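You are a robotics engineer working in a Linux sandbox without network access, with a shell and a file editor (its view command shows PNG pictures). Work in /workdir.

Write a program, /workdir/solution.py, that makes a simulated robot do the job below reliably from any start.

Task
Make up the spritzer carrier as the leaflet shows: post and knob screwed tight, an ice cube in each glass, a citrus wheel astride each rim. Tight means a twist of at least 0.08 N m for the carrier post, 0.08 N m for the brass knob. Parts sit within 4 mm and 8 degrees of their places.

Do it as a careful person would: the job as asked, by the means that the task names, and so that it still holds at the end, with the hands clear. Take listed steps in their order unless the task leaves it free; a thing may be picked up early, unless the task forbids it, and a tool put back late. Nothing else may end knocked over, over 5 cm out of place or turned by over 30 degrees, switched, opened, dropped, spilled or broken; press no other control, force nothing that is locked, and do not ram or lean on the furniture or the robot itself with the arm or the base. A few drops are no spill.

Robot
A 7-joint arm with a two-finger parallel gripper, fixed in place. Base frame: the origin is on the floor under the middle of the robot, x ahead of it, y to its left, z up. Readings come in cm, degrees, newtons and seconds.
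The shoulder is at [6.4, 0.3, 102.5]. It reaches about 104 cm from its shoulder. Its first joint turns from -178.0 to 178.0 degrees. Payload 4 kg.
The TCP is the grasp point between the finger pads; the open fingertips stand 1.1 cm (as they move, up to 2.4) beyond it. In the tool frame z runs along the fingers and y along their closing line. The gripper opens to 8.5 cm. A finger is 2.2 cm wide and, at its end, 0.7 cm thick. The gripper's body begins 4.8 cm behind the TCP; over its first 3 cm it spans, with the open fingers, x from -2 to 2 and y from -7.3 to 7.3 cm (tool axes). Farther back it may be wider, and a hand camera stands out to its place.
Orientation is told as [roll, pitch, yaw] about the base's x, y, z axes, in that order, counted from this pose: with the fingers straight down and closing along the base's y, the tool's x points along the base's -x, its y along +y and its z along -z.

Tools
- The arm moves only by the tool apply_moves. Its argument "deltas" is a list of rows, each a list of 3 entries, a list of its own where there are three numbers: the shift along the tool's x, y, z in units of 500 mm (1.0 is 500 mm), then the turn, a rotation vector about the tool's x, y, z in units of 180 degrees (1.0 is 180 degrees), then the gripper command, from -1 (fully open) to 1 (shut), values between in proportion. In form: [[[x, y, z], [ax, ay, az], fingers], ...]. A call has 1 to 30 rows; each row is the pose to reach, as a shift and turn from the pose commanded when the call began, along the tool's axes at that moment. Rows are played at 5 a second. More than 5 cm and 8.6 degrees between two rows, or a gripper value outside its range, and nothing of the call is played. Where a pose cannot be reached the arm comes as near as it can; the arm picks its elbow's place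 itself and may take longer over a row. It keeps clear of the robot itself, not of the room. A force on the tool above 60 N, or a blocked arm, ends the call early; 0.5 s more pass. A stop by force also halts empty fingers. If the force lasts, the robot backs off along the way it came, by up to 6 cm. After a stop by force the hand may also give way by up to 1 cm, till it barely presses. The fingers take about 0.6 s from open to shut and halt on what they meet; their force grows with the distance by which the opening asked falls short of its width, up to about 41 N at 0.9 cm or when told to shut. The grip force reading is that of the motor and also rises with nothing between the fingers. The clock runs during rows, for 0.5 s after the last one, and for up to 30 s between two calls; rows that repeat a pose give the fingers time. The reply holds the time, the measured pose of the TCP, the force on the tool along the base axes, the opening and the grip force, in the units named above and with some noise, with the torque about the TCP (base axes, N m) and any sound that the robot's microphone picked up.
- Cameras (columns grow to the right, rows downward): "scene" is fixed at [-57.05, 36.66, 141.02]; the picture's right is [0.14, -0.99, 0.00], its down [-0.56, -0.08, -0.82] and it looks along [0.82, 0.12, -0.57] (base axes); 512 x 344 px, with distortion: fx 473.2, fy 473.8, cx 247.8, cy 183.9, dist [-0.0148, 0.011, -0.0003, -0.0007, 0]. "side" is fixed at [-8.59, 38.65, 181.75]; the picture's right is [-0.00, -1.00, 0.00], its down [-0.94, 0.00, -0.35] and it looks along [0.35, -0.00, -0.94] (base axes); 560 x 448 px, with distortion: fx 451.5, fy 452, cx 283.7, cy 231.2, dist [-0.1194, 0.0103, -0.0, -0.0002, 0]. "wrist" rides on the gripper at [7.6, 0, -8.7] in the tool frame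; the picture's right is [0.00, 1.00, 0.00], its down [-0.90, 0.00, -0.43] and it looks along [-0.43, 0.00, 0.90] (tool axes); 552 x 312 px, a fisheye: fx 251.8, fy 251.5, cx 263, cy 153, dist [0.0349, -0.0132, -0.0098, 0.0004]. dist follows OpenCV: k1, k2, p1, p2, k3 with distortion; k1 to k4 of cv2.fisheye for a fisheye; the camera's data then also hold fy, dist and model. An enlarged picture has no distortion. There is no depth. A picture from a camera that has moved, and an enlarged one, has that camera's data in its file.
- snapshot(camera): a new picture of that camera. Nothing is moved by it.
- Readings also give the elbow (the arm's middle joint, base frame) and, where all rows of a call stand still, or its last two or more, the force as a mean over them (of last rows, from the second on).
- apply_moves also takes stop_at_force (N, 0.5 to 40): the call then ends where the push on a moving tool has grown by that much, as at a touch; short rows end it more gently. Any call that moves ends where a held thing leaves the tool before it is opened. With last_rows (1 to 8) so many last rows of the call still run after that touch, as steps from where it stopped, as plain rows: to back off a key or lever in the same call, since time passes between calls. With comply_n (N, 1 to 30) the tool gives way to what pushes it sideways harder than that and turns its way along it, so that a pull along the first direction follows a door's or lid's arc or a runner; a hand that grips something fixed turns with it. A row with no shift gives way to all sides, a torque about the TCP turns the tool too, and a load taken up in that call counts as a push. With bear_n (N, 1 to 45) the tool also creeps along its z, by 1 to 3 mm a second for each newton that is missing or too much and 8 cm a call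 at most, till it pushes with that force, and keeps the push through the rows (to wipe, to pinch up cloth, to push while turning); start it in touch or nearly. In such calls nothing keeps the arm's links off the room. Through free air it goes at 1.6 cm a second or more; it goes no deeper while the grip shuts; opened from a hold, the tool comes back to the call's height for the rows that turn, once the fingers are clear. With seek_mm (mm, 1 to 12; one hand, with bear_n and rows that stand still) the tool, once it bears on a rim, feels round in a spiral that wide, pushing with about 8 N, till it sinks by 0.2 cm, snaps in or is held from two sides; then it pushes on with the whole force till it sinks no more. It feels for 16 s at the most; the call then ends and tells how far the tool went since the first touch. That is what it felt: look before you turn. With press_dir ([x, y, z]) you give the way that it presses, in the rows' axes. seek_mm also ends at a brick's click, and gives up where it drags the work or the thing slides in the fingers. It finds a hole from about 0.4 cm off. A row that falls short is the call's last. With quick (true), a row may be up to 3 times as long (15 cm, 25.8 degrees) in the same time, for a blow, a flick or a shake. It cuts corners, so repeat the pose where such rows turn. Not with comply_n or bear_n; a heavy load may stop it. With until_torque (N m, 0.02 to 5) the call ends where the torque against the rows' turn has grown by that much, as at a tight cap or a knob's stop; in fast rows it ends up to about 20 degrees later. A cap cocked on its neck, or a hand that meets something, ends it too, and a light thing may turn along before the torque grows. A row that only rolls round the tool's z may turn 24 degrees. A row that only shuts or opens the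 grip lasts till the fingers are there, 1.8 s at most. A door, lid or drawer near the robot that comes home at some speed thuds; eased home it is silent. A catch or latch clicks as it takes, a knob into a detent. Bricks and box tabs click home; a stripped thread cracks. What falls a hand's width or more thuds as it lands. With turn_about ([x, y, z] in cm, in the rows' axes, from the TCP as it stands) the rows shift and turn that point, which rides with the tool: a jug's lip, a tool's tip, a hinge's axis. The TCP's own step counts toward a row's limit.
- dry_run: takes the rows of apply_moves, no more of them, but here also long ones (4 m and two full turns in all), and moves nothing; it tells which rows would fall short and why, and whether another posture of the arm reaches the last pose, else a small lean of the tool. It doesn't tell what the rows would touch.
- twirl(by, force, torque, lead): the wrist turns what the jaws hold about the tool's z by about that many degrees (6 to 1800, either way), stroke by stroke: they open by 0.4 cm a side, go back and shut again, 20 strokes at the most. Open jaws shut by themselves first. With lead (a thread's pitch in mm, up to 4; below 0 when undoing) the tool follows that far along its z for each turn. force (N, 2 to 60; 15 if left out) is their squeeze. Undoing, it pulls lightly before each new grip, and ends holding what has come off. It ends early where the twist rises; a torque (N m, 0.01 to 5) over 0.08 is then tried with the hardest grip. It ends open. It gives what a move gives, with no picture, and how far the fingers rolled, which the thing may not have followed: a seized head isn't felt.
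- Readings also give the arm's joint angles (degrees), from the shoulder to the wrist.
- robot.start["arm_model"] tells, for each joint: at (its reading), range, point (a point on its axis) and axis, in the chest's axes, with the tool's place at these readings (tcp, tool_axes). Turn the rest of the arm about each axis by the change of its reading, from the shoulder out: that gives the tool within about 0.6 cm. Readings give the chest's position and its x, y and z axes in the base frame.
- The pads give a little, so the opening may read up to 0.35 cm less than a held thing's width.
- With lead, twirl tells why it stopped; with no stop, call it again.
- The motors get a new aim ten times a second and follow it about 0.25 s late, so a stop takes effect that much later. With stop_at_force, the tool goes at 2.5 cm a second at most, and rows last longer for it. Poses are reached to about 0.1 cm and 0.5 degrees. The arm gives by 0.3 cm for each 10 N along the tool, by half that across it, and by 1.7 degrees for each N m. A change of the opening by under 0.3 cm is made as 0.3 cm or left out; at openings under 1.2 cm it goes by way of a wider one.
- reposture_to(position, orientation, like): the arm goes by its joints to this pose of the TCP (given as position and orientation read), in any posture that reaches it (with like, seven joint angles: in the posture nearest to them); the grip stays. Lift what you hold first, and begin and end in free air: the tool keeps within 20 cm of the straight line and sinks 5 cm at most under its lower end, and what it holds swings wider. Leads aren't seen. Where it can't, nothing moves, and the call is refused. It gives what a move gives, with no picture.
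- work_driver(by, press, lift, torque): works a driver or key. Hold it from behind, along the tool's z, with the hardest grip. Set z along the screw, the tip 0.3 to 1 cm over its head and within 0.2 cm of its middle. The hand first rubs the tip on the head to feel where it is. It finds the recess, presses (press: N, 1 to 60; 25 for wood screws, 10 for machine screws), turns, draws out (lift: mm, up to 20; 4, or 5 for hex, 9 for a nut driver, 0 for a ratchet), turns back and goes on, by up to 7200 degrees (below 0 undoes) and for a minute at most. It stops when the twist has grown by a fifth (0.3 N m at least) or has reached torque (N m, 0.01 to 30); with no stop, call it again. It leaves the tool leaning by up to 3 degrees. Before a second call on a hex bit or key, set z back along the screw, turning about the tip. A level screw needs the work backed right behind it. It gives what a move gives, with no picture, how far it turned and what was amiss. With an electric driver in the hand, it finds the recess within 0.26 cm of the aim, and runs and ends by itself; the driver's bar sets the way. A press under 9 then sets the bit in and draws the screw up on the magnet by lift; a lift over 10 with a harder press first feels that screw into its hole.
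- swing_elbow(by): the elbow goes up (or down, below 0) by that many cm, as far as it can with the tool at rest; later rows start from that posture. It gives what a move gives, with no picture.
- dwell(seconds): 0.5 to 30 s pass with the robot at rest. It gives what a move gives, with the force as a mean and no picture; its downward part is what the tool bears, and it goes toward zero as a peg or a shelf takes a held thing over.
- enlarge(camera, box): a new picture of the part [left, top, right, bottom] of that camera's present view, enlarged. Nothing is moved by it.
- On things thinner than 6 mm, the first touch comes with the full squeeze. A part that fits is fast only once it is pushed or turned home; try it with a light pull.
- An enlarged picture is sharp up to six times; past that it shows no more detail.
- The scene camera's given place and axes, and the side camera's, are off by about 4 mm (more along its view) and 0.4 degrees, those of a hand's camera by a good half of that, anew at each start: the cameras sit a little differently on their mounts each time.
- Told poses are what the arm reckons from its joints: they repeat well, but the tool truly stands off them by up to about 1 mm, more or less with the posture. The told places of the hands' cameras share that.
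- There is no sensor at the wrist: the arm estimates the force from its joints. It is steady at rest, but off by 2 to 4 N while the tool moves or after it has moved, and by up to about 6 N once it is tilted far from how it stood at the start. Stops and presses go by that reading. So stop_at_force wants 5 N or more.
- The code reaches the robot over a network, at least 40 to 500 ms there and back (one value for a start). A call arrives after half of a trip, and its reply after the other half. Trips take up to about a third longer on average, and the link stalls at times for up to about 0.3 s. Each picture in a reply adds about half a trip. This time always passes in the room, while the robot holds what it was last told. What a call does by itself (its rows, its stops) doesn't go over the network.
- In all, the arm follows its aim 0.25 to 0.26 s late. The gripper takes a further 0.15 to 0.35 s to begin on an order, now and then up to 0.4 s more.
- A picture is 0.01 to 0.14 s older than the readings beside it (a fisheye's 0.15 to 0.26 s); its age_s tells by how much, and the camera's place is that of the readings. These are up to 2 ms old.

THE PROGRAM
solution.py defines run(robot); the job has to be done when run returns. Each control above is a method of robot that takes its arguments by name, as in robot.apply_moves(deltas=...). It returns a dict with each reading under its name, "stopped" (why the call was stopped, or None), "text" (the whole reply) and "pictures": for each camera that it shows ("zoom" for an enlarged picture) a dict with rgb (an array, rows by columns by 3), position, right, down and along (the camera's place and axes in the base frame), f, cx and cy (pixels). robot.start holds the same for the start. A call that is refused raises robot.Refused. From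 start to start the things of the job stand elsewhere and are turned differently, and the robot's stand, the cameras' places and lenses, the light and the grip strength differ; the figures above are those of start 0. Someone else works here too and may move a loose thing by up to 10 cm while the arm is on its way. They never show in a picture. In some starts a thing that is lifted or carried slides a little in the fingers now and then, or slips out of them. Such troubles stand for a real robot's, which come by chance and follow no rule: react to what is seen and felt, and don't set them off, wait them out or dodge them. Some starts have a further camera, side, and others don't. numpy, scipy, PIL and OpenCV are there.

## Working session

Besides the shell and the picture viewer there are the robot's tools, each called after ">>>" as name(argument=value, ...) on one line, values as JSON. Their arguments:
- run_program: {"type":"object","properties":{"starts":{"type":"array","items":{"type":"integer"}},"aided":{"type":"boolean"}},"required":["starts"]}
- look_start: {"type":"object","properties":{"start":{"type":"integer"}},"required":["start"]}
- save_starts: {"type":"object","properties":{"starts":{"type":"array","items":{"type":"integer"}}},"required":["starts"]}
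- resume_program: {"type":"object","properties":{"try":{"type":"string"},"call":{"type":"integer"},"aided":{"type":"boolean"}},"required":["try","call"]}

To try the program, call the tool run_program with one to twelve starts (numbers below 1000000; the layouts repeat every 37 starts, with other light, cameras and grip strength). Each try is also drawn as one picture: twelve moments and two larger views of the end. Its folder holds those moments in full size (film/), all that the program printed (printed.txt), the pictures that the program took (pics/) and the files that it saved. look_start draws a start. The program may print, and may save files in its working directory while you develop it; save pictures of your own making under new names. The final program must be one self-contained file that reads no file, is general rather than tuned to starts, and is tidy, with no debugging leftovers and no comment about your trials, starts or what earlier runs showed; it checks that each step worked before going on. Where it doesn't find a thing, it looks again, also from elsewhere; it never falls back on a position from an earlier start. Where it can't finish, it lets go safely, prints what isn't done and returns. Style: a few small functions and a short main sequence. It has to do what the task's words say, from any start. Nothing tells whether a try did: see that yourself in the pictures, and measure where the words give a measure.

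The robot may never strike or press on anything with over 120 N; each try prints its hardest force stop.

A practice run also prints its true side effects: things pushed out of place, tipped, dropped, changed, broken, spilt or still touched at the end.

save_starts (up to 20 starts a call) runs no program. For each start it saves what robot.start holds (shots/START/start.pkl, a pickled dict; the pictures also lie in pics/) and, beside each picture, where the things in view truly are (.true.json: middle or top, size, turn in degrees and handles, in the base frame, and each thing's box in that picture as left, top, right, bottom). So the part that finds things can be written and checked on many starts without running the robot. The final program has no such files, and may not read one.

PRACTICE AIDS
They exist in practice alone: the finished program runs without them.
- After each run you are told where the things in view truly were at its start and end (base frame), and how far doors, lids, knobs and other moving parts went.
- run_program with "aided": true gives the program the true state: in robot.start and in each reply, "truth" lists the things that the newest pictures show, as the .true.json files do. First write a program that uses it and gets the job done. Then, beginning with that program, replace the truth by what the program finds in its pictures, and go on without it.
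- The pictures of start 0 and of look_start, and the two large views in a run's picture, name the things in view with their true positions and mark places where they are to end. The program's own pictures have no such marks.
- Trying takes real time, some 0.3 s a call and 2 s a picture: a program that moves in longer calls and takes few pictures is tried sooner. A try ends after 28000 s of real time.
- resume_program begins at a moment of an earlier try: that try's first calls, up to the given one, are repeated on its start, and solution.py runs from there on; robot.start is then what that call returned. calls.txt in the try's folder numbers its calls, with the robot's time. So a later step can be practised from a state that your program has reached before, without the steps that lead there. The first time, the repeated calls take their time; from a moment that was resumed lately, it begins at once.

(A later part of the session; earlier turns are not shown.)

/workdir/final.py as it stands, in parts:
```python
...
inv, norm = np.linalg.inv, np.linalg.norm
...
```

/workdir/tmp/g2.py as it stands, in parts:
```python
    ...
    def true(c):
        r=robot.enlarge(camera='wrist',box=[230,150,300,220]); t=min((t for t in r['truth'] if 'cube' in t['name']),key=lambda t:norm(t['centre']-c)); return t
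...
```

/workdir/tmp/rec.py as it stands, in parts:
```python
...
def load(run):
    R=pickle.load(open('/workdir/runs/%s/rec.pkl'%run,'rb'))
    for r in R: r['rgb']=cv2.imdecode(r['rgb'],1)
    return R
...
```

```bash
cd /workdir && cat src/a_geom.py src/b_shapes.py src/c_vision.py
```

```text
"""Makes up the spritzer carrier: post, knob, four glasses, four ice cubes, four citrus wheels.

Lengths are in cm and angles in degrees. A pose is a 4 x 4 matrix in the base frame.
"""
from collections import Counter, namedtuple
from contextlib import suppress
from functools import cache, partial
from itertools import islice, product

import cv2
import numpy as np
from scipy import ndimage
from scipy.spatial import ConvexHull, KDTree
from scipy.spatial.transform import Rotation

TABLE = 74.0
UP = np.array([0.0, 0.0, 1.0])
inv, norm = np.linalg.inv, np.linalg.norm


class Trouble(Exception):
    """A step did not work as planned."""


# ---------------------------------------------------------------- geometry

def wrap(angle, period=360.0):
    return (angle + period / 2) % period - period / 2


def heading(angle):
    return np.array([np.cos(np.radians(angle)), np.sin(np.radians(angle)), 0.0])


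def bearing(vector):
    return np.degrees(np.arctan2(vector[1], vector[0]))


def angle_between(a, b):
    return np.degrees(np.arccos(np.clip(a @ b / norm(a) / norm(b), -1, 1)))


def corner(a, b, opposite):
    """A triangle's angle between its sides a and b."""
    return np.degrees(np.arccos((a * a + b * b - opposite ** 2) / (2 * a * b)))


def shift(x=0.0, y=0.0, z=0.0):
    pose = np.eye(4)
    pose[:3, 3] = x, y, z
    return pose


def turn(axis, angle):
    i, j = {"x": (1, 2), "y": (2, 0), "z": (0, 1)}[axis]
    c, s = np.cos(np.radians(angle)), np.sin(np.radians(angle))
    pose = np.eye(4)
    pose[i, i], pose[i, j], pose[j, i], pose[j, j] = c, -s, s, c
    return pose


def nudge(six):
    """The pose made of a shift and a rotation vector."""
    pose = shift(*six[:3])
    pose[:3, :3] = cv2.Rodrigues(np.radians(np.asarray(six[3:], float)))[0]
    return pose


def difference(a, b):
    """Shift and rotation vector that lead from pose a to pose b, in a's axes."""
    step = inv(a) @ b
    return np.r_[step[:3, 3], Rotation.from_matrix(step[:3, :3]).as_rotvec(degrees=True)]


def near(a, b, distance, angle):
    six = difference(a, b)
    return norm(six[:3]) <= distance and norm(six[3:]) <= angle


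def straight(a, b, stride):
    """The poses that lead from a to b in steps of at most the stride and 7.5 degrees."""
    six = difference(a, b)
    count = int(max(norm(six[:3]) / stride, norm(six[3:]) / 7.5)) + 1
    return [a @ nudge(six * k / count) for k in range(1, count + 1)]


def apply(pose, points):
    return np.asarray(points) @ pose[:3, :3].T + pose[:3, 3]


def outside(region, points):
    """How far the points lie outside the region's convex outline, seen from above."""
    sides = ConvexHull(region[:, :2]).equations
    return (points[..., :2] @ sides[:, :2].T + sides[:, 2]).max(axis=-1)


def raised(pose, height):
    return shift(z=height) @ pose


def hand(side, lean=0.0):
    """Tool axes with the camera toward the bearing side and the fingers leaning that way."""
    return turn("z", side) @ turn("x", 180) @ turn("y", lean)


# ---------------------------------------------------------------- shapes
# A shape is a list of convex parts, each given by its corner points. A thing's own frame
# has its origin in the middle of its foot (a wheel's in its hub) and z pointing to its top.

def box(xs, ys, zs):
    return np.array(list(product(xs, ys, zs)), float)


def rings(*profile, at=(0.0, 0.0), n=40):
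    """Points on circles, given as (radius, height), round an upright axis."""
    a = np.linspace(0, 2 * np.pi, n, endpoint=False)
    return np.vstack([np.c_[at[0] + r * np.cos(a), at[1] + r * np.sin(a), np.full(n, z)] for r, z in profile])


def rounded_cube(half, radius):
    ball = np.array([p for p in product((-1, 0, 1), repeat=3) if any(p)], float)
    ball *= radius / norm(ball, axis=1)[:, None]
    inner = (radius - half, half - radius)
    corners = (box(inner, inner, inner)[:, None] + ball).reshape(-1, 3)
    return corners[ConvexHull(corners).vertices]


DECK, POCKET_FLOOR, CARRIER_STUD = 2.8, 1.2, 1.2
POST_HEIGHT, POST_STUD = 12.5, 1.0
GLASS_HEIGHT, GLASS_FLOOR, RIM_RADIUS, WHEEL_SLOT = 8.5, 0.9, 2.73, 0.7
POCKETS = 5.39 * np.array([(1, 1), (-1, 1), (-1, -1), (1, -1)])

SHAPES = {
    "carrier": [box((-9.8, 9.8), (-9.8, 9.8), (0, DECK))],
    "post": [rings((1.48, 0), (1.48, 1.42), (0.88, 2.05)), rings((0.88, 2.05), (0.88, 8.55)),
             rings((0.88, 8.55), (1.27, 9.15), (1.27, POST_HEIGHT)),
             rings((0.36, POST_HEIGHT), (0.36, POST_HEIGHT + POST_STUD))],
    "knob": [rings((1.87, 1.55), (1.87, 2.8), (1.3, 3.05), (0.3, 3.3)), rings((1.18, 0), (1.18, 1.55))],
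    "glass": [rings((2.9, 0), (2.9, GLASS_HEIGHT))],
    "cube": [rounded_cube(1.37, 0.2) + 1.4 * UP],
    "wheel": [apply(turn("x", 90), rings((2.38, -0.39), (2.38, 0.39)))],
    "rack": [box((-3, 3), (-3.2, 3.2), (-2.9, -2.4)), box((-0.15, 0.15), (-3.2, 3.2), (-2.4, 0.7))],
    "dish": [box((-4, 4), (-4, 4), (-0.5, 0.7))],
    "leaflet": [np.vstack([box((-21, 21), (0, 0.5), (0,)), box((-21, 21), (14.3, 14.8), (26.5,))]),
                box((-21, 21), (0, 19.3), (0, 0.3))],
}


def finger_tip(gap):
    """How far the finger tips stand beyond the tool point at this opening."""
    return np.sqrt(32.5 - (gap / 2 - 0.6) ** 2) - 3.28


def finger_shape(gap):
    y, z = gap / 2, finger_tip(gap)
    one = [box((-1.1, 1.1), (y, y + 0.7), (z - 3.8, z)),
           box((-0.8, 0.8), (y + 0.7, y + 1.3), (z - 3.8, z - 0.7)),
           np.vstack([box((-1.4, 1.4), (y, y + 3.1), (z - 4.3,)), box((-1.4, 1.4), (y, y + 1.4), (z - 3.6,)),
                      box((-2, 2), (1.0, 6.9), (-7.3,))])]
    return one + [part * [1, -1, 1] for part in one] + [box((-2, 2), (-3.5, 3.5), (-8.3, -4.8))]


# ---------------------------------------------------------------- vision
# A thing is known by outlines: parts whose picture stands out in a colour channel by some contrast.

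Outline = namedtuple("Outline", "parts channel contrast")
# A look is a thing in one resting pose. It is sought by its signs in a plan at some height and at
# these yaws; then its outlines are fitted with some play.
Look = namedtuple("Look", "outlines signs rest height blur yaws play")
FLAT, ROUND = (1, 1, 0, 0, 0, 10), (1, 1, 0, 0, 0, 0)
# Shares of an outline that has to meet edges in the pictures.
LIKELY, FAIR, SURE = 0.3, 0.45, 0.55
OUTLINES = {
    "carrier": [Outline(SHAPES["carrier"], "warm", 0.5),
                Outline([rings((2.98, DECK), at=at) for at in POCKETS], "dark", 0.25)],
    "post": [Outline(SHAPES["post"], "warm", 0.5)],
    "knob": [Outline(SHAPES["knob"], "yellow", 0.9)],
    "glass": [Outline([rings((2.9, GLASS_HEIGHT))], "dark", 0.3), Outline([rings((2.62, GLASS_HEIGHT))], "light", 0.3)],
    "cube": [Outline(SHAPES["cube"], "cool", 0.1)],
    "wheel": [Outline(SHAPES["wheel"], "yellow", 0.8)],
    "leaflet": [Outline(SHAPES["leaflet"][:1], "light", 0.4)],
}
MARKS = {"post": [Outline([rings((1.5, 0), (1.5, 1.5))], "yellow", 0.7)],
         "cube": [Outline([rings((0.8, 1.4))], "berry", 0.15)]}


def look_of(kind, rest, height, blur, yaws=(0,), play=FLAT):
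    return Look(OUTLINES[kind], OUTLINES[kind] + MARKS.get(kind, []), rest, height, blur, yaws, play)


def lying_glass(tilt, yaws):
    """A glass on its side, or with one end up on something, shows only faint edges."""
    rest = shift(z=2.9 * np.sin(np.radians(tilt)) + 4.25 * np.cos(np.radians(tilt))) @ turn("y", tilt)
    return Look([Outline(SHAPES["glass"], "dark", 0.1)], [Outline(SHAPES["glass"], "edges", 0.01)],
                rest @ shift(z=-4.25), rest[2, 3], 1.0, yaws, (1, 1, 0.3, 0, 5, 10))


# Things as they are laid out.
LOOKS = {
    "carrier": look_of("carrier", shift(), DECK, 1.5, range(0, 90, 6)),
    "post": look_of("post", shift(-6.75, 0, 1.5) @ turn("y", 91), 1.5, 0.8, range(0, 360, 8), (1, 1, 0.1, 0, 1.5, 10)),
    "knob": look_of("knob", shift(), 2.2, 0.8, play=ROUND),
    "glass": look_of("glass", shift(), GLASS_HEIGHT, 0.35, play=ROUND),
    "cube": look_of("cube", shift(z=0.5), 1.9, 0.7, range(0, 90, 15)),
    "wheel": look_of("wheel", shift(z=2.95), 3.6, 0.8, range(0, 180, 15)),
    "leaflet": look_of("leaflet", shift(), 0.0, 1.5),
}
# Things on the bare table, as they are set down there and as they may lie after a fall.
ON_TABLE = {
    "post": [LOOKS["post"]],
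    "knob": [LOOKS["knob"],
             look_of("knob", shift(-1.5, 0, 1.09) @ turn("y", 66), 1.9, 0.8, range(0, 360, 15), (1, 1, 0.1, 0, 3, 20))],
    "glass": [LOOKS["glass"], lying_glass(90, range(0, 180, 10)), lying_glass(68, range(0, 360, 10))],
    "cube": [look_of("cube", shift(), 1.4, 0.7, range(0, 90, 15))],
    "wheel": [look_of("wheel", shift(z=2.38), 3.0, 0.8, range(0, 180, 15)),
              look_of("wheel", shift(z=0.4) @ turn("x", 90), 0.8, 0.8, play=ROUND)],
}


def colour_cast(pictures):
    """The camera's tint, as log ratios of red to green and green to blue, taken from the grey table."""
    logs = np.log(np.concatenate([p["rgb"][:2 * len(p["rgb"]) // 3].reshape(-1, 3) for p in pictures]) + 4.0)
    return np.median(logs[:, :2] - logs[:, 1:], axis=0)


def camera_pose(picture):
    return np.vstack([np.c_[picture["right"], picture["down"], picture["along"], picture["position"]], [0, 0, 0, 1]])


def edges(rgb):
    light = np.log(cv2.GaussianBlur(rgb.astype(np.float32), (0, 0), 0.8) + 4).mean(axis=2)
    return np.minimum(abs(light - cv2.GaussianBlur(light, (0, 0), 2.5)), 0.05)


class View:
    """An enlarged picture from the hand's camera. The mount corrects the camera's told place, screens hide
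    parts of the view, and edges that an earlier picture from the same place shows too are left out."""

    def __init__(self, picture, cast, mount, screens):
        self.told, self.mount = camera_pose(picture), mount
        self.f, self.centre = picture["f"], np.array([picture["cx"], picture["cy"]])
        logs = np.log(cv2.GaussianBlur(picture["rgb"].astype(np.float32), (0, 0), 0.8) + 4)
        red, yellow = logs[..., 0] - logs[..., 1] - float(cast[0]), logs[..., 1] - logs[..., 2] - float(cast[1])
        light = logs.mean(axis=2)
        self.channels = {"light": light, "dark": -light, "red": red, "yellow": np.clip(yellow, 0, 1),
                         "warm": np.clip(red + np.minimum(yellow, 0.4), -0.1, 0.7),
                         "cool": np.clip(-yellow - np.minimum(red, 0), -0.1, 0.25),
                         "berry": np.clip(red - yellow, -0.05, 0.3), "edges": edges(picture["rgb"])}
        if "earlier" in picture:
            old = cv2.dilate(cv2.GaussianBlur(edges(picture["earlier"]), (0, 0), 1), np.ones((3, 3)))
            self.channels["edges"] = np.maximum(self.channels["edges"] - old, 0)
        self.clear = np.pad(np.ones(np.array(light.shape) - 2, np.float32), 1)
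        for part in screens:
            corners = np.clip(self.project(part), -5e3, 5e3).astype(np.int32)
            cv2.fillConvexPoly(self.clear, cv2.convexHull(corners), 0)
        self.clear = cv2.erode(self.clear, np.ones((11, 11)))

    def project(self, points):
        seen = apply(inv(self.told @ self.mount), points)
        return self.centre + self.f * seen[..., :2] / np.maximum(seen[..., 2:], 0.5)

    def read(self, channel, pixels):
        image = self.clear if channel == "clear" else self.channels[channel]
        return cv2.remap(image, pixels.astype(np.float32), None, cv2.INTER_LINEAR, borderMode=cv2.BORDER_REPLICATE)

    def silhouette(self, parts, pose):
        """Points of the parts that make their visible outline, and its outward normals in the picture."""
        hulls = []
        for part in parts:
            pixels = self.project(apply(pose, part)).astype(np.float32)
            order = cv2.convexHull(pixels, returnPoints=False).ravel()
            hulls.append((part[order], pixels[order]))
        points, normals = [], []
        for own, (corners, pixels) in enumerate(hulls):
            sides = np.roll(pixels, -1, axis=0) - pixels
            lengths = norm(sides, axis=1) + 1e-6
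            marks = np.r_[0, np.cumsum(lengths)]
            along = np.linspace(0, marks[-1], int(np.clip(marks[-1] / 5, 8, 120)), endpoint=False)
            i = np.searchsorted(marks, along, side="right") - 1
            share = ((along - marks[i]) / lengths[i])[:, None]
            point = corners[i] * (1 - share) + np.roll(corners, -1, axis=0)[i] * share
            pixel = self.project(apply(pose, point))
            keep = self.read("clear", pixel[None])[0] > 0.5
            for other, (_, hull) in enumerate(hulls):
                if other != own:
                    keep &= [cv2.pointPolygonTest(hull, tuple(p), True) < -1.5 for p in pixel]
            points.append(point[keep])
            normals.append((sides[i, ::-1] * [1, -1] / lengths[i, None])[keep])
        return np.vstack(points), np.vstack(normals)

    def trace(self, outline, pose, reach):
        """The picture's edges within reach of an outline, or None where too little of it is in view."""
        points, normals = self.silhouette(outline.parts, pose)
        if len(points) < 6:
            return None
        scale = self.f / max(apply(inv(self.told) @ pose, points)[:, 2].mean(), 1.0)
        width = int(np.clip(reach * scale, 2, 80))
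        offsets = np.arange(-width - 3, width + 3.1, 0.5)
        pixels = self.project(apply(pose, points))
        across = pixels[:, None] + offsets[:, None] * normals[:, None]
        profile = sum(self.read(outline.channel, across + k * (normals[:, ::-1] * [1, -1])[:, None])
                      for k in (-1.5, 0, 1.5)) / 3
        slope = -8 * ndimage.gaussian_filter1d(profile, 2.0, axis=1, order=1)[:, 5:-5] / outline.contrast
        before, peak, after = slope[:, :-2], slope[:, 1:-1], slope[:, 2:]
        merit = (peak >= before) * (peak > after) * peak * (1 - 0.3 * (offsets[6:-6] / width) ** 2)
        best = np.arange(len(merit)), merit.argmax(axis=1)
        place = offsets[6 + best[1]] + 0.25 * ((before - after) / np.minimum(before - 2 * peak + after, -1e-6))[best]
        is_edge = merit[best] > 0.25
        return Trace(self, points, normals, pixels + (place * is_edge)[:, None] * normals, is_edge, scale)


class Trace(namedtuple("Trace", "view points normals pixels is_edge scale")):
    def misses(self, pose):
        """How far the outline at this pose lies from the edges, in units of what they can tell."""
        apart = ((self.view.project(apply(pose, self.points)) - self.pixels) * self.normals).sum(axis=1)
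        return np.where(self.is_edge, apart / (0.7 + 0.03 * self.scale), 100.0)


def settle(misses, start, spread, slack):
    """Robust least squares; spread tells how far each unknown is expected to stray from zero."""
    x, stiffness = start.copy(), 1 / np.maximum(spread, 1e-6) ** 2
    for _ in range(4):
        r = misses(x)
        slopes = np.stack([(misses(x + 1e-3 * e) - r) / 1e-3 if s else 0 * r
                           for e, s in zip(np.eye(len(x)), spread)], axis=1)
        weights = 0.2 / (1 + (r / slack) ** 2) ** 2
        x -= np.linalg.solve(slopes.T * weights @ slopes + np.diag(stiffness), slopes.T @ (weights * r) + stiffness * x)
    return x


def fit(outlines, views, pose, spread, reach, pivot=None):
    """Move the pose about the pivot till the outlines lie on the pictures' edges. Twelve spreads instead
    of six fit the camera's mount too. Returns the pose and the share of the outline that met an edge."""
    pivot = pose if pivot is None else pivot
    spread, mount = np.array(spread, float), views[0].mount

    def placed(x):
        if len(x) > 6:
            for view in views:
                view.mount = mount @ nudge(x[6:])
        return pivot @ nudge(x[:6]) @ inv(pivot) @ pose

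    def misses(x):
        where = placed(x)
        return np.concatenate([trace.misses(where) for trace in traces])

    x = np.zeros(len(spread))
    for stride in np.geomspace(reach, 0.12, 4):
        traces = [t for view in views for o in outlines if (t := view.trace(o, placed(x), stride))]
        if not traces:
            return pose, 0.0
        x = settle(misses, x, spread, 1 + 10 * stride)
    hits = abs(misses(x)) < 2
    return placed(x), hits.sum() / (len(hits) + 5)


def best_first(found):
    """Finds, each with the share of its outline that was seen, in the order of that share."""
    return sorted(found, key=lambda find: -find[1])


def seen_from_above(views, channel, grid):
    """The views' mean picture on a level grid of points, and where any of them shows it."""
    total, count = 0.0, 0.0
    for view in views:
        pixels = view.project(grid)
        clear = view.read("clear", pixels)
        total, count = total + clear * view.read(channel, pixels), count + clear
    seen = count > 0.5
    nearest = ndimage.distance_transform_edt(~seen, return_distances=False, return_indices=True)
    return (total / np.maximum(count, 0.5))[tuple(nearest)], seen


def stencil(outline, pose, blur, step):
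    """A filter that gives 1 where the outline's plan stands out by its contrast."""
    plans = [apply(pose, part)[:, :2] for part in outline.parts]
    grid = level_grid((0, 0), max(abs(plan).max() for plan in plans) + 3 * blur, 1.0, step)
    image = np.clip(0.5 - np.min([outside(plan, grid) for plan in plans], axis=0) / step, 0, 1).astype(np.float32)
    edge = image - cv2.GaussianBlur(image, (0, 0), blur / step)
    return edge / (edge * image).sum() / outline.contrast


def level_grid(centre, radius, height, step):
    steps = step * np.arange(-int(radius / step), int(radius / step) + 1)
    x, y = np.meshgrid(centre[0] + steps, centre[1] + steps)
    return np.dstack([x, y, np.full_like(x, height)])


def search(look, views, centre, radius, count):
    """Up to count fitted poses of a thing within a radius, as (pose, share of its outline seen), best first."""
    step = min(look.blur / 2, 0.5)
    size = max(norm(apply(look.rest, part)[:, :2], axis=1).max() for o in look.outlines for part in o.parts)
    grid = level_grid(centre, radius + size, TABLE + look.height, step)
    plans = [seen_from_above(views, outline.channel, grid) for outline in look.signs]
    scores = np.array([np.min([cv2.filter2D(plan, -1, stencil(o, turn("z", yaw) @ look.rest, look.blur, step))
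                               for o, (plan, _) in zip(look.signs, plans)], axis=0) for yaw in look.yaws])
    score = scores.max(axis=0) * plans[0][1] * (norm(grid[..., :2] - centre[:2], axis=2) <= radius)
    found = []
    while len(found) < count and score.max() > 0.15:
        cell = np.unravel_index(score.argmax(), score.shape)
        frame = shift(*grid[cell][:2], TABLE) @ turn("z", look.yaws[scores[:, cell[0], cell[1]].argmax()])
        found.append(fit(look.outlines, views, frame @ look.rest, look.play, look.blur, frame))
        score[norm(grid - grid[cell], axis=2) < max(2.5, size / 2)] = 0
    return best_first(found)


def find_slot(views, pose):
    """The wheel's pose, rolled till its slot lies on the dullest spoke of the face in view."""
    angles, total = np.arange(0, 360, 2), 0.0
    spokes = np.array([apply(turn("y", angle), [(0, 0, -r) for r in (0.8, 1.1, 1.4, 1.7)]) for angle in angles])
    for view in views:
        camera = apply(inv(pose), view.told[:3, 3])
        pixels = view.project(apply(pose, spokes + [0, 0.39 * np.sign(camera[1]), 0]))
        weight = view.read("clear", pixels).min() * (camera[1] / norm(camera)) ** 2
        total = total + weight * (view.read("light", pixels) + view.read("yellow", pixels)).mean(axis=1)
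    return pose @ turn("y", angles[ndimage.gaussian_filter1d(total, 4, mode="wrap").argmin()])


def find_foot(views, pose):
    """The lying glass's pose, end for end if the thick foot, which bends the light more, is at its other end."""
    poses = pose, pose @ shift(z=GLASS_HEIGHT) @ turn("y", 180)
    band = np.array([box((0,), np.linspace(-2.4, 2.4, 25), np.linspace(0.4, 1.4, 11))])
    return max(poses, key=lambda pose: seen_from_above(views, "edges", apply(pose, band))[0].mean())
```

```bash
cd /workdir && cat src/e_arm.py && cat tmp/dev.py && cat tmp/rec.py && ls runs | tail -12
```

```text
# ---------------------------------------------------------------- the arm

OPEN, DOWNWARD = 8.5, np.diag([-1.0, 1.0, -1.0])
WIDE_VIEW = (0.21, 0.0, 0.74, 0.8)
FELL_SHORT = "the arm fell short"


class Arm(Kinematics):
    """Moves the tool and takes pictures. The load is the skin of what it holds, in the tool frame."""

    def __init__(self, robot):
        super().__init__(robot.start)
        self.robot, self.gap, self.load = robot, OPEN, None
        self.note(robot.start)
        self.lens = robot.start["pictures"]["wrist"]
        self.camera = inv(self.at) @ camera_pose(self.lens)

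    def note(self, reply, aim=None):
        """Keep the measured pose, and the commanded one that the next rows count from."""
        self.reply, self.at = reply, shift(*reply["position"])
        self.at[:3, :3] = Rotation.from_euler("xyz", reply["orientation"], degrees=True).as_matrix() @ DOWNWARD
        reached = aim is not None and not reply.get("stopped") and near(aim, self.at, 0.3, 1.0)
        self.aim = aim @ nudge(0.3 * difference(aim, self.at)) if reached else self.at

    def play(self, poses, stride=4.5, **options):
        """Run through the poses in rows of at most the stride; returns why the motion was stopped, or None."""
        poses = [row for a, b in zip([self.aim] + poses, poses) for row in straight(a, b, stride)]
        for first in range(0, len(poses), 30):
            part = poses[first:first + 30]
            steps = [difference(self.aim, pose) for pose in part]
            fingers = float(np.clip(1 - 2 * self.gap / OPEN, -1, 1))
            rows = [[(step[:3] / 50).tolist(), (step[3:] / 180).tolist(), fingers] for step in steps]
            self.note(self.robot.apply_moves(deltas=rows, **options), part[-1])
            if "left the tool" in (self.reply["stopped"] or ""):
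                raise Trouble("the thing has slipped from the fingers")
            if self.reply["stopped"] or not near(self.at, part[-1], 2.0, 5.0):
                return self.reply["stopped"] or FELL_SHORT

    def follow(self, poses, stride=4.5):
        """Move through free air and make sure of arriving."""
        stopped = self.play(poses + poses[-1:], stride)
        if stopped or not near(self.at, poses[-1], 0.35, 1.5):
            raise Trouble(stopped or FELL_SHORT)

    def move(self, goal, stride=3.0):
        self.follow([goal], stride)

    def feel(self, goal, stride=0.5):
        """Move toward the goal till something is touched; returns how far short of it the tool stands."""
        for _ in range(3):
            before = self.at
            if not self.play([goal], stride, stop_at_force=6) or near(before, self.at, 0.3, 5):
                break
        return norm(self.at[:3, 3] - goal[:3, 3])

    def seek(self):
        """Press down and feel round for a hole."""
        self.play([self.aim] * 3, bear_n=8, seek_mm=6, press_dir=(-self.aim[2, :3]).tolist())

    def reposture(self, goal):
        """Go to the goal by the joints, ending in the elbow-up posture."""
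        if self.at[2, 3] < TABLE + 21:
            raise Trouble("the hand is too low to swing round")
        angles = Rotation.from_matrix(goal[:3, :3] @ DOWNWARD).as_euler("xyz", degrees=True)
        self.note(self.robot.reposture_to(position=goal[:3, 3].tolist(), orientation=angles.tolist(),
                                          like=self.joints(goal).tolist()), goal)

    def raise_elbow(self):
        """Undo the elbow's drift to the side, with the tool at rest."""
        if abs(self.reply["joint angles"][2]) > 40:
            self.note(self.robot.swing_elbow(by=30), self.aim)

    def cross(self, goal, space):
        """Go up and over the things till above the goal; returns the poses that lead down to it."""
        for _ in range(3):
            over, down = space.route(self.aim, goal, self.gap, self.load)
            stopped = self.play(over + over[-1:])
            if stopped not in (None, FELL_SHORT):
                break
            self.raise_elbow()
            if not stopped:
                return down
        raise Trouble(stopped)

    def travel(self, goal, space):
        if near(self.aim, goal, 3, 8):
            self.move(goal, 1.0)
        elif down := self.cross(goal, space):
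            self.follow(down)

    def twirl(self):
        """Screw the thing between the fingers on by two turns; tells whether it has become tight."""
        self.note(self.robot.twirl(by=720, force=30, torque=0.2, lead=1.25))
        self.gap = self.reply["finger_gap"]
        return "rose to the torque" in (self.reply["stopped"] or "")

    def grip(self, gap):
        self.gap = gap
        self.play([self.aim] * 5)

    def picture(self, points=None):
        """An enlarged picture round the points, or a wide one of all that the fingers leave in view."""
        size = np.array(self.lens["rgb"].shape[1::-1])
        low, high = size * WIDE_VIEW[:2], size * WIDE_VIEW[2:]
        if points is not None:
            rays = apply(inv(self.at @ self.camera), points)
            aside = norm(rays[:, :2], axis=1, keepdims=True) + 1e-9
            pixels = self.lens["f"] * np.arctan2(aside, rays[:, 2:]) * rays[:, :2] / aside
            middle = (pixels.min(axis=0) + pixels.max(axis=0)) / 2 + [self.lens["cx"], self.lens["cy"]]
            half = np.clip(np.ptp(pixels, axis=0).max() / 2 + 10, 40, size[1] / 2 - 6)
            middle = np.clip(middle, half, size - half)
            low, high = middle - half, middle + half
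        picture = self.robot.enlarge(camera="wrist", box=[int(v) for v in (*low, *high)])["pictures"]["zoom"]
        return dict(picture, fingers=[apply(self.at, part) for part in finger_shape(self.reply["finger_gap"])])
# development wrapper: logs calls, fits and truth; appended after the program
import sys,pickle,time,traceback
np.set_printoptions(precision=2,suppress=True,linewidth=200,sign=' ')
T0=time.time(); _run=run; REC=[]; DEPTH=[0]; LAST={}
def P(*a): print(' '*DEPTH[0]+' '.join(str(x) for x in a))
def fmt(p): return '(%.2f %.2f %.2f|%.1f t%.1f)'%(*p[:3,3],bearing(p[:,0]) if abs(p[2,2])>.7 else bearing(p[:,2]),angle_between(p[:3,2],UP))
KNOWN=('time','position','orientation','wrist_force','mean force','torque','finger_gap','grasp_force','joint angles','elbow','chest position','chest axes',"joints allow a turn about the tool's z of")
class Proxy:
    def __init__(s,r): s._r=r; s.start=r.start; s.Refused=r.Refused; s.n=0
    def __getattr__(s,name):
        f=getattr(s._r,name)
        def call(**kw):
            r=f(**kw); s.n+=1
            if name=='enlarge':
                LAST['truth']=r.get('truth'); P('#%d pic%d'%(s.n,len(REC)),kw['box'])
                z=dict(r['pictures']['zoom']); z['rgb']=cv2.imencode('.png',z['rgb'])[1]
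                REC.append(dict(z,tool=JOB.arm.at,gap=JOB.arm.reply['finger_gap'],truth=r.get('truth'),where=[f.name for f in traceback.extract_stack()[:-1] if f.name not in('w','call')][-6:],
                    held=JOB.held and (JOB.held.kind,JOB.in_hand.copy(),tuple(JOB.grasp)),carrier=JOB.scene.carrier and JOB.scene.carrier.pose.copy(),mount=JOB.scene.mount,cast=JOB.scene.cast,filled=[p.filled for p in JOB.scene.places]))
            else:
                extra=[l[:110] for l in r['text'].split('\n') if l.split(':')[0] not in KNOWN and l.strip()]
                P('#%d'%s.n,name[:7],len(kw.get('deltas',[])) or '',{k:v for k,v in kw.items() if k not in('deltas','position','orientation','like')} or '','t',r.get('time'),'r%d'%(time.time()-T0),r.get('position'),'F',r.get('wrist_force'),'gap',r.get('finger_gap'),r.get('grasp_force'),'q'+','.join('%d'%q for q in r.get('joint angles',[])),extra or '')
            return r
        return call
def logged(owner,name,before=None,after=None):
    f=getattr(owner,name) if owner else globals()[name]
    def w(*a,**k):
        if before: P(name,before(*a,**k))
        DEPTH[0]+=bool(before)
        try: r=f(*a,**k)
        except Trouble as e:
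            if not getattr(e,'told',0): P('TROUBLE in',name,e); e.told=1
            raise
        finally: DEPTH[0]-=bool(before)
        if after and (t:=after(r,*a,**k)): P('->',name,t)
        return r
    setattr(owner,name,w) if owner else globals().__setitem__(name,w)
def true_of(kind,xyz):
    ts=[t for t in LAST.get('truth') or [] if kind in t['name'].split()[-1]]
    if not ts: return ''
    t=min(ts,key=lambda t:norm(np.array(t['centre'])-xyz)); return 'TRUE %s y%s t%s z%s'%(t['centre'],t['yaw'],t['tilt'],t['foot_top_z'])
_search=search
def search(*a,**k):
    LAST['quiet']=1
    try: r=_search(*a,**k)
    finally: LAST['quiet']=0
    P('search',[k for k,l in OUTLINES.items() if l is a[0].outlines],a[0].height,' '.join('%.0f,%.0f:%.2f'%(*p[:2,3],q) for p,q in r[:8])); return r
logged(None,'fit',after=lambda r,o,v,p,*a,**k: None if LAST.get('quiet') or 1 else '%s q%.2f moved %s'%(fmt(r[0]),r[1],np.r_[r[0][:3,3]-p[:3,3],difference(p,r[0])[3:]]))
logged(Scene,'survey',lambda s:'',lambda r,s:'mount %s carrier %s '%(difference(np.eye(4),s.mount),fmt(s.carrier.pose))+' '.join((t.flavour or t.kind)+fmt(t.pose) for t in s.loose+[s.leaflet]))
logged(Scene,'find_strays',lambda s,k,p:k)
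logged(Scene,'adopt',after=lambda r,s,t,v:s.area is not None and '%s %s %s %s'%(t.flavour or t.kind,t.middle,fmt(t.pose),true_of(t.kind,t.middle)))
logged(Scene,'sight',after=lambda r,s,t,*a:qs()[-5:]+'%s %s'%(t.middle,true_of(t.kind,t.middle)))
logged(Scene,'track_carrier',after=lambda r,s,*a,**k:qs()+fmt(s.carrier.pose)+true_of('carrier',s.carrier.middle))
logged(Scene,'judge',after=lambda r,s,p,v:'%s %s %s %s off %s %s'%(p.name,p.filled,p.done,qs(),difference(s.target(p),p.seen),true_of(p.kind,Thing(p.kind,s.target(p)).middle)))
OFF={}
logged(Scene,'judge',after=lambda r,s,p,v:OFF.__setitem__((p.kind,p.pocket),difference(s.target(p),p.seen)))
logged(Job,'fill',lambda s,p:'==== %s %s'%(p.name,fmt(s.scene.target(p))))
logged(Job,'close_on',lambda s,t,p:'%s %s cost %.1f %s'%(t.kind,fmt(t.pose),p.cost,tuple(p.grasp or ())))
_fit=fit
def fit(*a,**k):
    r=_fit(*a,**k); LAST['q']=(LAST.get('q',[])+['%.2f'%r[1]])[-4:]; return r
def qs():
    q=LAST.pop('q',[]); return 'q'+','.join(q)+' '
logged(Job,'measure_held',after=lambda r,s,*a:qs()+'%s vs plan %s %s'%(Thing(s.held.kind,s.arm.at@s.in_hand).middle,difference(np.eye(4),s.in_hand@s.grasp.tool),true_of(s.held.kind,s.arm.at[:3,3])))
logged(Job,'lower',after=lambda r,s,p,sp:'%.2f'%((s.arm.at@s.in_hand)[2,3]-s.scene.target(p)[2,3]))
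logged(Arm,'seek',lambda s:'')
for n in ('put','set_aside','screw','line_up','recover','make_room','turn_ice','shake_ice','reseat'):
    if hasattr(Job,n): logged(Job,n,lambda *a,**k:'')
_init=Job.__init__
def _i(s,r):
    global JOB; JOB=s; _init(s,r)
Job.__init__=_i
def run(robot):
    out=sys.stdout; sys.stdout=open('log.txt','w',buffering=1); t=time.time(); msg=''
    try: _run(Proxy(robot))
    except Exception: traceback.print_exc(file=sys.stdout); msg=traceback.format_exc().strip().split('\n')[-1]
    pickle.dump(REC,open('rec.pkl','wb')); print('real',time.time()-t); sys.stdout=out
    tr=[];cur=''
    for l in open('log.txt'):
        if '====' in l: cur=l.split('====')[1].split('(')[0].strip()
        if l.strip() in('turn_ice','shake_ice','reseat','seek','make_room'): tr.append(l.strip())
        if 'TROUBLE' in l: tr.append(cur+':'+l.strip()[11:60])
    print(sum(p.done for p in JOB.scene.places),'done',int(time.time()-t),'s',msg,tr,' '.join('%s %.2f/%.0f'%(k[0][0],norm(o[:2]),wrap(o[5],90)) for k,o in sorted(OFF.items()) if k[0] in('cube','wheel')))
import pickle,sys,cv2,numpy as np
sys.path.insert(0,'/workdir')
def load(run):
    R=pickle.load(open('/workdir/runs/%s/rec.pkl'%run,'rb'))
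    for r in R: r['rgb']=cv2.imdecode(r['rgb'],1)
    return R
def sheet(ims,out,nc=3,size=420):
    t=[]
    for im in ims:
        s=size/max(im.shape[:2]); im=cv2.resize(im,None,fx=s,fy=s,interpolation=cv2.INTER_AREA); c=np.zeros((size,size,3),np.uint8); c[:im.shape[0],:im.shape[1]]=im; t.append(c)
    while len(t)%nc: t.append(np.zeros_like(t[0]))
    cv2.imwrite(out,np.vstack([np.hstack(t[i:i+nc]) for i in range(0,len(t),nc)])[...,::-1])
if __name__=='__main__':
    R=load(sys.argv[1])
    if len(sys.argv)==2:
        print(' '.join('%d:%s'%(i,r['where'][-3]+('/'+r['held'][0] if r['held'] else '')) for i,r in enumerate(R) if 'tour' not in r['where']))
    else:
        ii=[int(a) for a in sys.argv[2].split(',')]
        sheet([R[i]['rgb'] for i in ii],'/workdir/tmp/a.png',int(sys.argv[3]) if len(sys.argv)>3 else 3,int(sys.argv[4]) if len(sys.argv)>4 else 420)
065_start67
066_start113
066_start120
066_start145
066_start61
066_start67
066_start92
067_start117
067_start120
067_start142
067_start145
067_start67
```

```bash
cd /workdir && ls runs | grep 138; ls runs/061_start138; grep -n "search\|survey\|TROUBLE" runs/061_start138/log.txt | head -40 | cut -c1-330; python3 tmp/rec.py 061_start138 0,1,2,3,4,5,6 4 460
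```

```text
061_start138
calls.txt
film
film.png
log.txt
pics
printed.txt
rec.pkl
solution.py
1:survey 
17: search ['carrier'] 2.8 37,30:0.90 45,23:0.35 42,37:0.08
18: search ['leaflet'] 0.0 62,48:0.87 72,39:0.35 78,58:0.24 46,46:0.10 68,24:0.08 59,34:0.05
27: search ['post'] 1.5 32,57:0.98 39,48:0.26 33,56:0.25 32,55:0.23 44,53:0.19 78,22:0.18 46,53:0.18 46,56:0.18
28: search ['cube'] 1.9 59,17:0.93 55,12:0.91 51,15:0.87 54,20:0.87 71,46:0.26 84,51:0.19 74,22:0.15 76,-10:0.12
29: search ['wheel'] 3.6 68,26:0.79 63,29:0.71 72,24:0.67 77,21:0.64 31,56:0.30 44,55:0.26 77,23:0.24 95,4:0.21
30: search ['knob'] 2.2 45,54:0.89 84,54:0.33 33,55:0.29 63,30:0.26 68,27:0.26 73,23:0.20 38,47:0.19 77,21:0.11
31: search ['glass'] 8.5 50,42:0.98 22,48:0.97 27,65:0.95 60,58:0.35 69,46:0.26 70,66:0.19 72,61:0.16
33:  search ['glass'] 8.5 
34:  search [] 2.9000000000000004 54,-28:0.50
35:  search [] 4.2809112002613094 
36:  search ['glass'] 11.3 
37:  search [] 5.7 
38:  search [] 7.080911200261309 
52:  search ['glass'] 8.5 -2,26:0.25
53:  search [] 2.9000000000000004 
54:  search [] 4.2809112002613094 
55:  search ['glass'] 11.3 
56:  search [] 5.7 
57:  search [] 7.080911200261309 
58:-> survey mount [ 0.03  0.15 -0.17 -0.01  0.12  0.18] carrier (37.06 30.14 74.00|45.9 t0.0) post(31.62 56.90 75.50|-53.7 t91.2) cube(58.98 16.66 74.50|59.2 t0.0) cube(55.44 11.81 74.50|51.6 t0.0) cube(50.60 15.35 74.50|47.1 t0.0) cube(54.14 20.19 74.50|56.8 t0.0) lemon(67.72 26.48 76.95|56.9 t0.0) lime(63.31 29.23 76.95|59.7 
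227: TROUBLE in fill no glass was found
232:survey 
266:  search ['glass'] 8.5 77,-3:0.32
267:  search [] 2.9000000000000004 61,-26:0.49 42,-29:0.43 30,-13:0.42 59,-24:0.42 34,-5:0.40 41,-30:0.35 39,-10:0.35 57,-16:0.31
268:  search [] 4.2809112002613094 97,-1:0.61 1,44:0.40 52,-26:0.37 20,25:0.36 36,-23:0.35 34,-26:0.35 39,-29:0.34 63,-27:0.30
269:  search ['glass'] 11.3 
270:  search [] 5.7 33,20:0.28 52,26:0.22
271:  search [] 7.080911200261309 31,32:0.40 51,26:0.38
288:  search ['glass'] 8.5 
289:  search [] 2.9000000000000004 34,30:0.38 29,34:0.33
290:  search [] 4.2809112002613094 34,30:0.45 29,34:0.26
291:  search ['glass'] 11.3 
292:  search [] 5.7 37,34:0.10
293:  search [] 7.080911200261309 
310:  search ['glass'] 8.5 
311:  search [] 2.9000000000000004 24,25:0.26
312:  search [] 4.2809112002613094 23,26:0.30 26,24:0.24
313:  search ['glass'] 11.3 
314:  search [] 5.7 16,26:0.28 26,29:0.20
```

View /workdir/tmp/a.png

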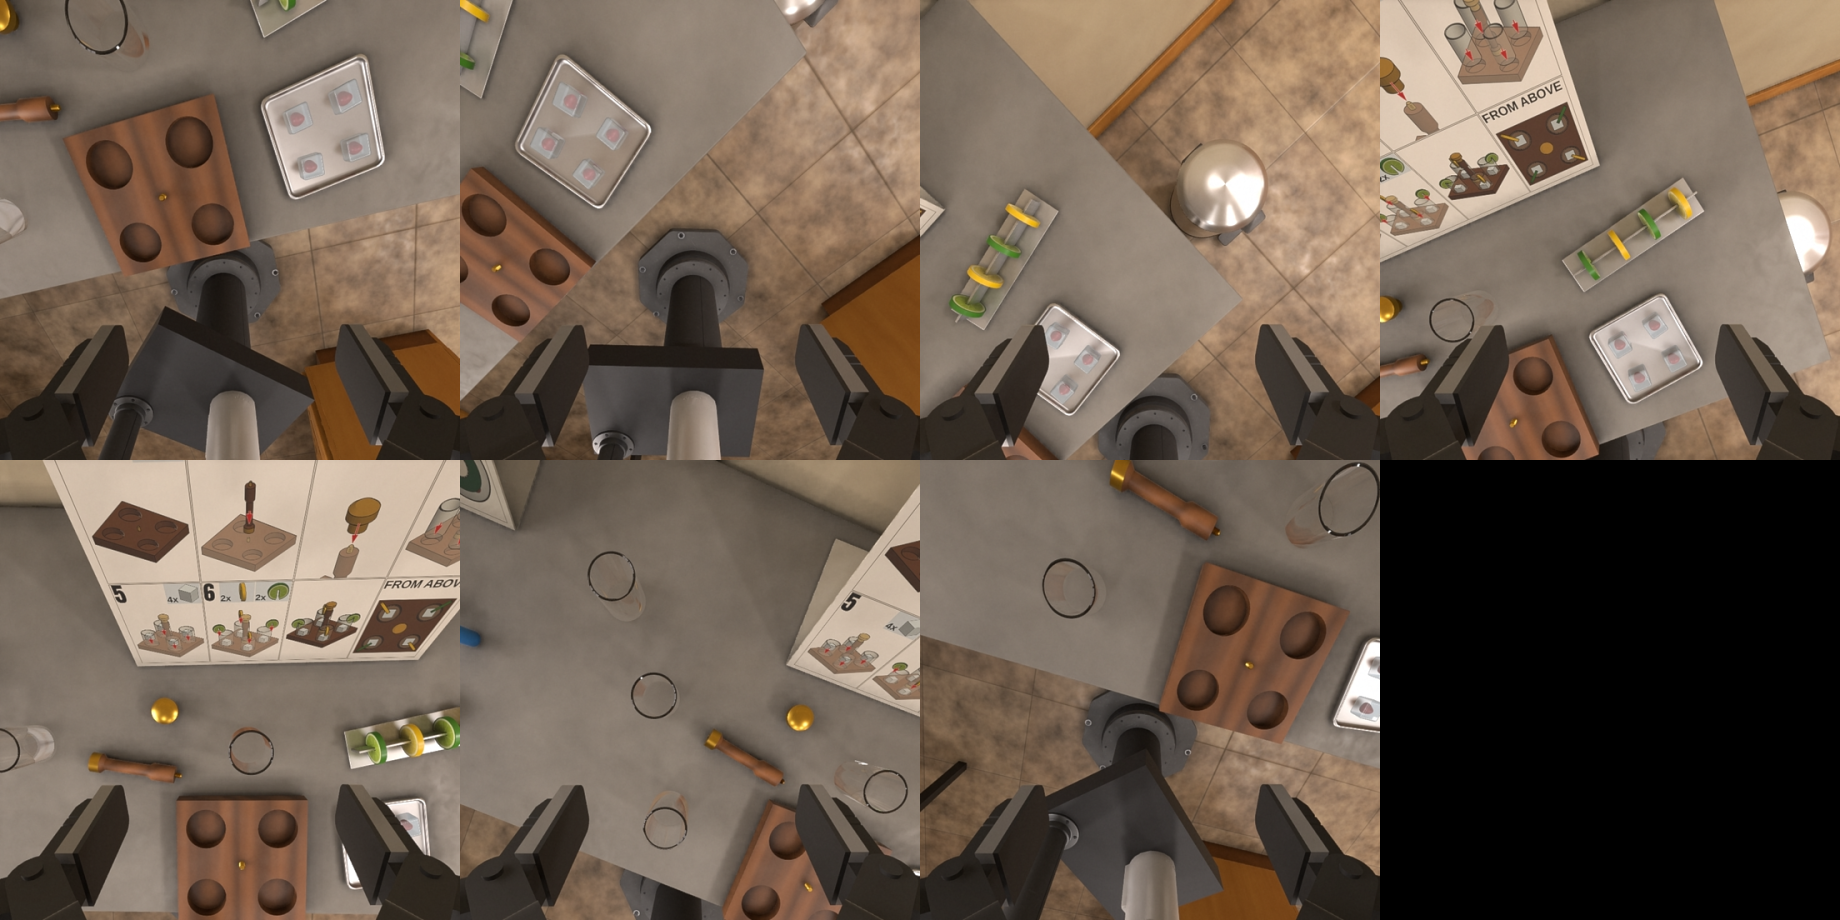

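```bash
cd /workdir && ls shots | tr '\n' ' '; ls shots/0 shots/0/pics; python3 - <<'E'
import json,glob,pickle,numpy as np,os
rows=[]
for d in sorted(glob.glob('shots/*'),key=lambda d:int(d.split('/')[1])):
    s=pickle.load(open(d+'/start.pkl','rb'))
    T={}
    for f in glob.glob(d+'/**/*.true.json',recursive=True):
        j=json.load(open(f)); j=j if isinstance(j,list) else j.get('things',j)
        for t in j: T[t['name']]=t
    o=s['pictures']['scene']; p,a=np.array(o['position']),np.array(o['along']); sh=np.array([6.4,.3,102.5])
    v=p+a*(74-p[2])/a[2]-sh; az=np.degrees(np.arctan2(v[1],v[0]))
    c=sh[:2]+52*np.array([np.cos(np.radians(az)),np.sin(np.radians(az))])
    if d=='shots/0': print([(k,t.get('centre')) for k,t in T.items()])
    J={k:np.array(t['centre'][:2]) for k,t in T.items() if 'centre' in t and any(w in k for w in('glass','ice','wheel','post','knob','carrier'))}
    rel=lambda q:(np.degrees(np.arctan2(*(q-sh[:2])[::-1]))-az+180)%360-180
    L=[np.array(t['centre'][:2]) for k,t in T.items() if 'leaflet' in k]
    C=[q for k,q in J.items() if 'carrier' in k and 'post' not in k]
    print(d,'n',len(J),'az %.0f'%az,'maxd %.0f'%max(np.linalg.norm(q-c) for q in J.values()),'rel %.0f..%.0f'%(min(map(rel,J.values())),max(map(rel,J.values()))),'far %.0f'%max(np.linalg.norm(q-sh[:2]) for q in J.values()),'leaf',['%.0f'%rel(q) for q in L],'car',['%.0f/%.0f'%(rel(q),np.linalg.norm(q-sh[:2])) for q in C])
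E
```

```text
0 1 10 11 12 13 14 15 16 17 18 19 2 20 21 22 23 24 25 26 27 28 29 3 30 31 32 33 34 35 36 4 5 6 7 8 9 shots/0:
pics
start.pkl

shots/0/pics:
000_scene.json
000_scene.png
000_scene.true.json
000_side.json
000_side.png
000_side.true.json
000_wrist.json
000_wrist.png
000_wrist.true.json
[('spritzer carrier', [23.4, 37.8, 76.0]), ('spritzer glass', [8.4, 59.4, 78.2]), ('berry ice cube', [39.8, 23.2, 75.9]), ('lime wheel', [56.5, 28.0, 76.9]), ('lemon wheel', [59.0, 23.4, 76.9]), ('carrier post', [35.7, 51.1, 75.4]), ('brass knob', [21.5, 63.2, 75.6]), ('ice dish', [35.6, 22.8, 74.6])]
shots/0 n 8 az 56 maxd 31 rel -33..32 far 65 leaf [] car ['9/41']
shots/1 n 8 az 50 maxd 42 rel -26..32 far 82 leaf [] car ['7/66']
shots/2 n 7 az 48 maxd 37 rel -35..39 far 62 leaf ['-3'] car ['-3/51']
shots/3 n 8 az 48 maxd 31 rel -33..32 far 68 leaf [] car ['9/49']
shots/4 n 7 az 48 maxd 43 rel -41..21 far 79 leaf ['-7'] car ['-4/53']
shots/5 n 7 az 47 maxd 41 rel -32..38 far 78 leaf [] car ['-5/47']
shots/6 n 7 az 58 maxd 42 rel -35..38 far 73 leaf [] car ['3/46']
shots/7 n 7 az 48 maxd 35 rel -39..25 far 69 leaf [] car ['-11/39']
shots/8 n 7 az 48 maxd 39 rel -37..31 far 66 leaf ['-5'] car ['-3/51']
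shots/9 n 7 az 52 maxd 41 rel -35..39 far 73 leaf [] car ['-7/53']
shots/10 n 8 az 34 maxd 34 rel -21..32 far 71 leaf [] car ['6/58']
shots/11 n 8 az 43 maxd 40 rel -27..45 far 80 leaf [] car ['3/52']
shots/12 n 8 az 49 maxd 43 rel -21..29 far 88 leaf [] car ['14/46']
shots/13 n 7 az 59 maxd 41 rel -35..19 far 86 leaf [] car ['1/50']
shots/14 n 8 az 42 maxd 43 rel -25..49 far 67 leaf [] car ['5/53']
shots/15 n 8 az 42 maxd 40 rel -23..38 far 71 leaf [] car ['8/57']
shots/16 n 8 az 35 maxd 33 rel -22..31 far 74 leaf [] car ['6/46']
shots/17 n 8 az 55 maxd 42 rel -33..43 far 80 leaf [] car ['7/53']
shots/18 n 8 az 49 maxd 41 rel -33..39 far 64 leaf [] car ['3/36']
shots/19 n 8 az 38 maxd 35 rel -24..29 far 73 leaf [] car ['9/55']
shots/20 n 7 az 41 maxd 38 rel -31..33 far 75 leaf [] car ['3/60']
shots/21 n 8 az 50 maxd 48 rel -29..41 far 73 leaf [] car ['6/55']
shots/22 n 8 az 41 maxd 39 rel -28..35 far 73 leaf [] car ['2/59']
shots/23 n 8 az 41 maxd 39 rel -22..35 far 80 leaf [] car ['9/61']
shots/24 n 8 az 48 maxd 43 rel -27..35 far 77 leaf [] car ['5/59']
shots/25 n 8 az 46 maxd 38 rel -31..23 far 80 leaf [] car ['-4/55']
shots/26 n 8 az 47 maxd 43 rel -30..35 far 82 leaf [] car ['7/58']
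shots/27 n 8 az 37 maxd 53 rel -20..38 far 83 leaf [] car ['7/43']
shots/28 n 8 az 48 maxd 40 rel -35..25 far 69 leaf [] car ['-1/55']
shots/29 n 8 az 51 maxd 39 rel -35..42 far 73 leaf [] car ['7/50']
shots/30 n 7 az 60 maxd 41 rel -36..20 far 80 leaf [] car ['-5/66']
shots/31 n 8 az 50 maxd 41 rel -32..32 far 74 leaf [] car ['2/48']
shots/32 n 8 az 56 maxd 41 rel -35..31 far 77 leaf [] car ['1/52']
shots/33 n 8 az 47 maxd 43 rel -28..39 far 68 leaf [] car ['4/48']
shots/34 n 8 az 46 maxd 34 rel -30..29 far 67 leaf [] car ['1/56']
shots/35 n 8 az 37 maxd 35 rel -19..32 far 75 leaf [] car ['12/60']
shots/36 n 8 az 46 maxd 34 rel -28..33 far 71 leaf [] car ['6/57']
```

>>> save_starts(starts=[138,101,175,212,249,286])

```text
shots/138: start.pkl, pics/000_scene.true.json, pics/000_wrist.true.json, pics/000_side.true.json
shots/101: start.pkl, pics/000_scene.true.json, pics/000_wrist.true.json, pics/000_side.true.json
shots/175: start.pkl, pics/000_scene.true.json, pics/000_wrist.true.json, pics/000_side.true.json
shots/212: start.pkl, pics/000_scene.true.json, pics/000_wrist.true.json, pics/000_side.true.json
shots/249: start.pkl, pics/000_scene.true.json, pics/000_wrist.true.json, pics/000_side.true.json
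shots/286: start.pkl, pics/000_scene.true.json, pics/000_wrist.true.json, pics/000_side.true.json
```

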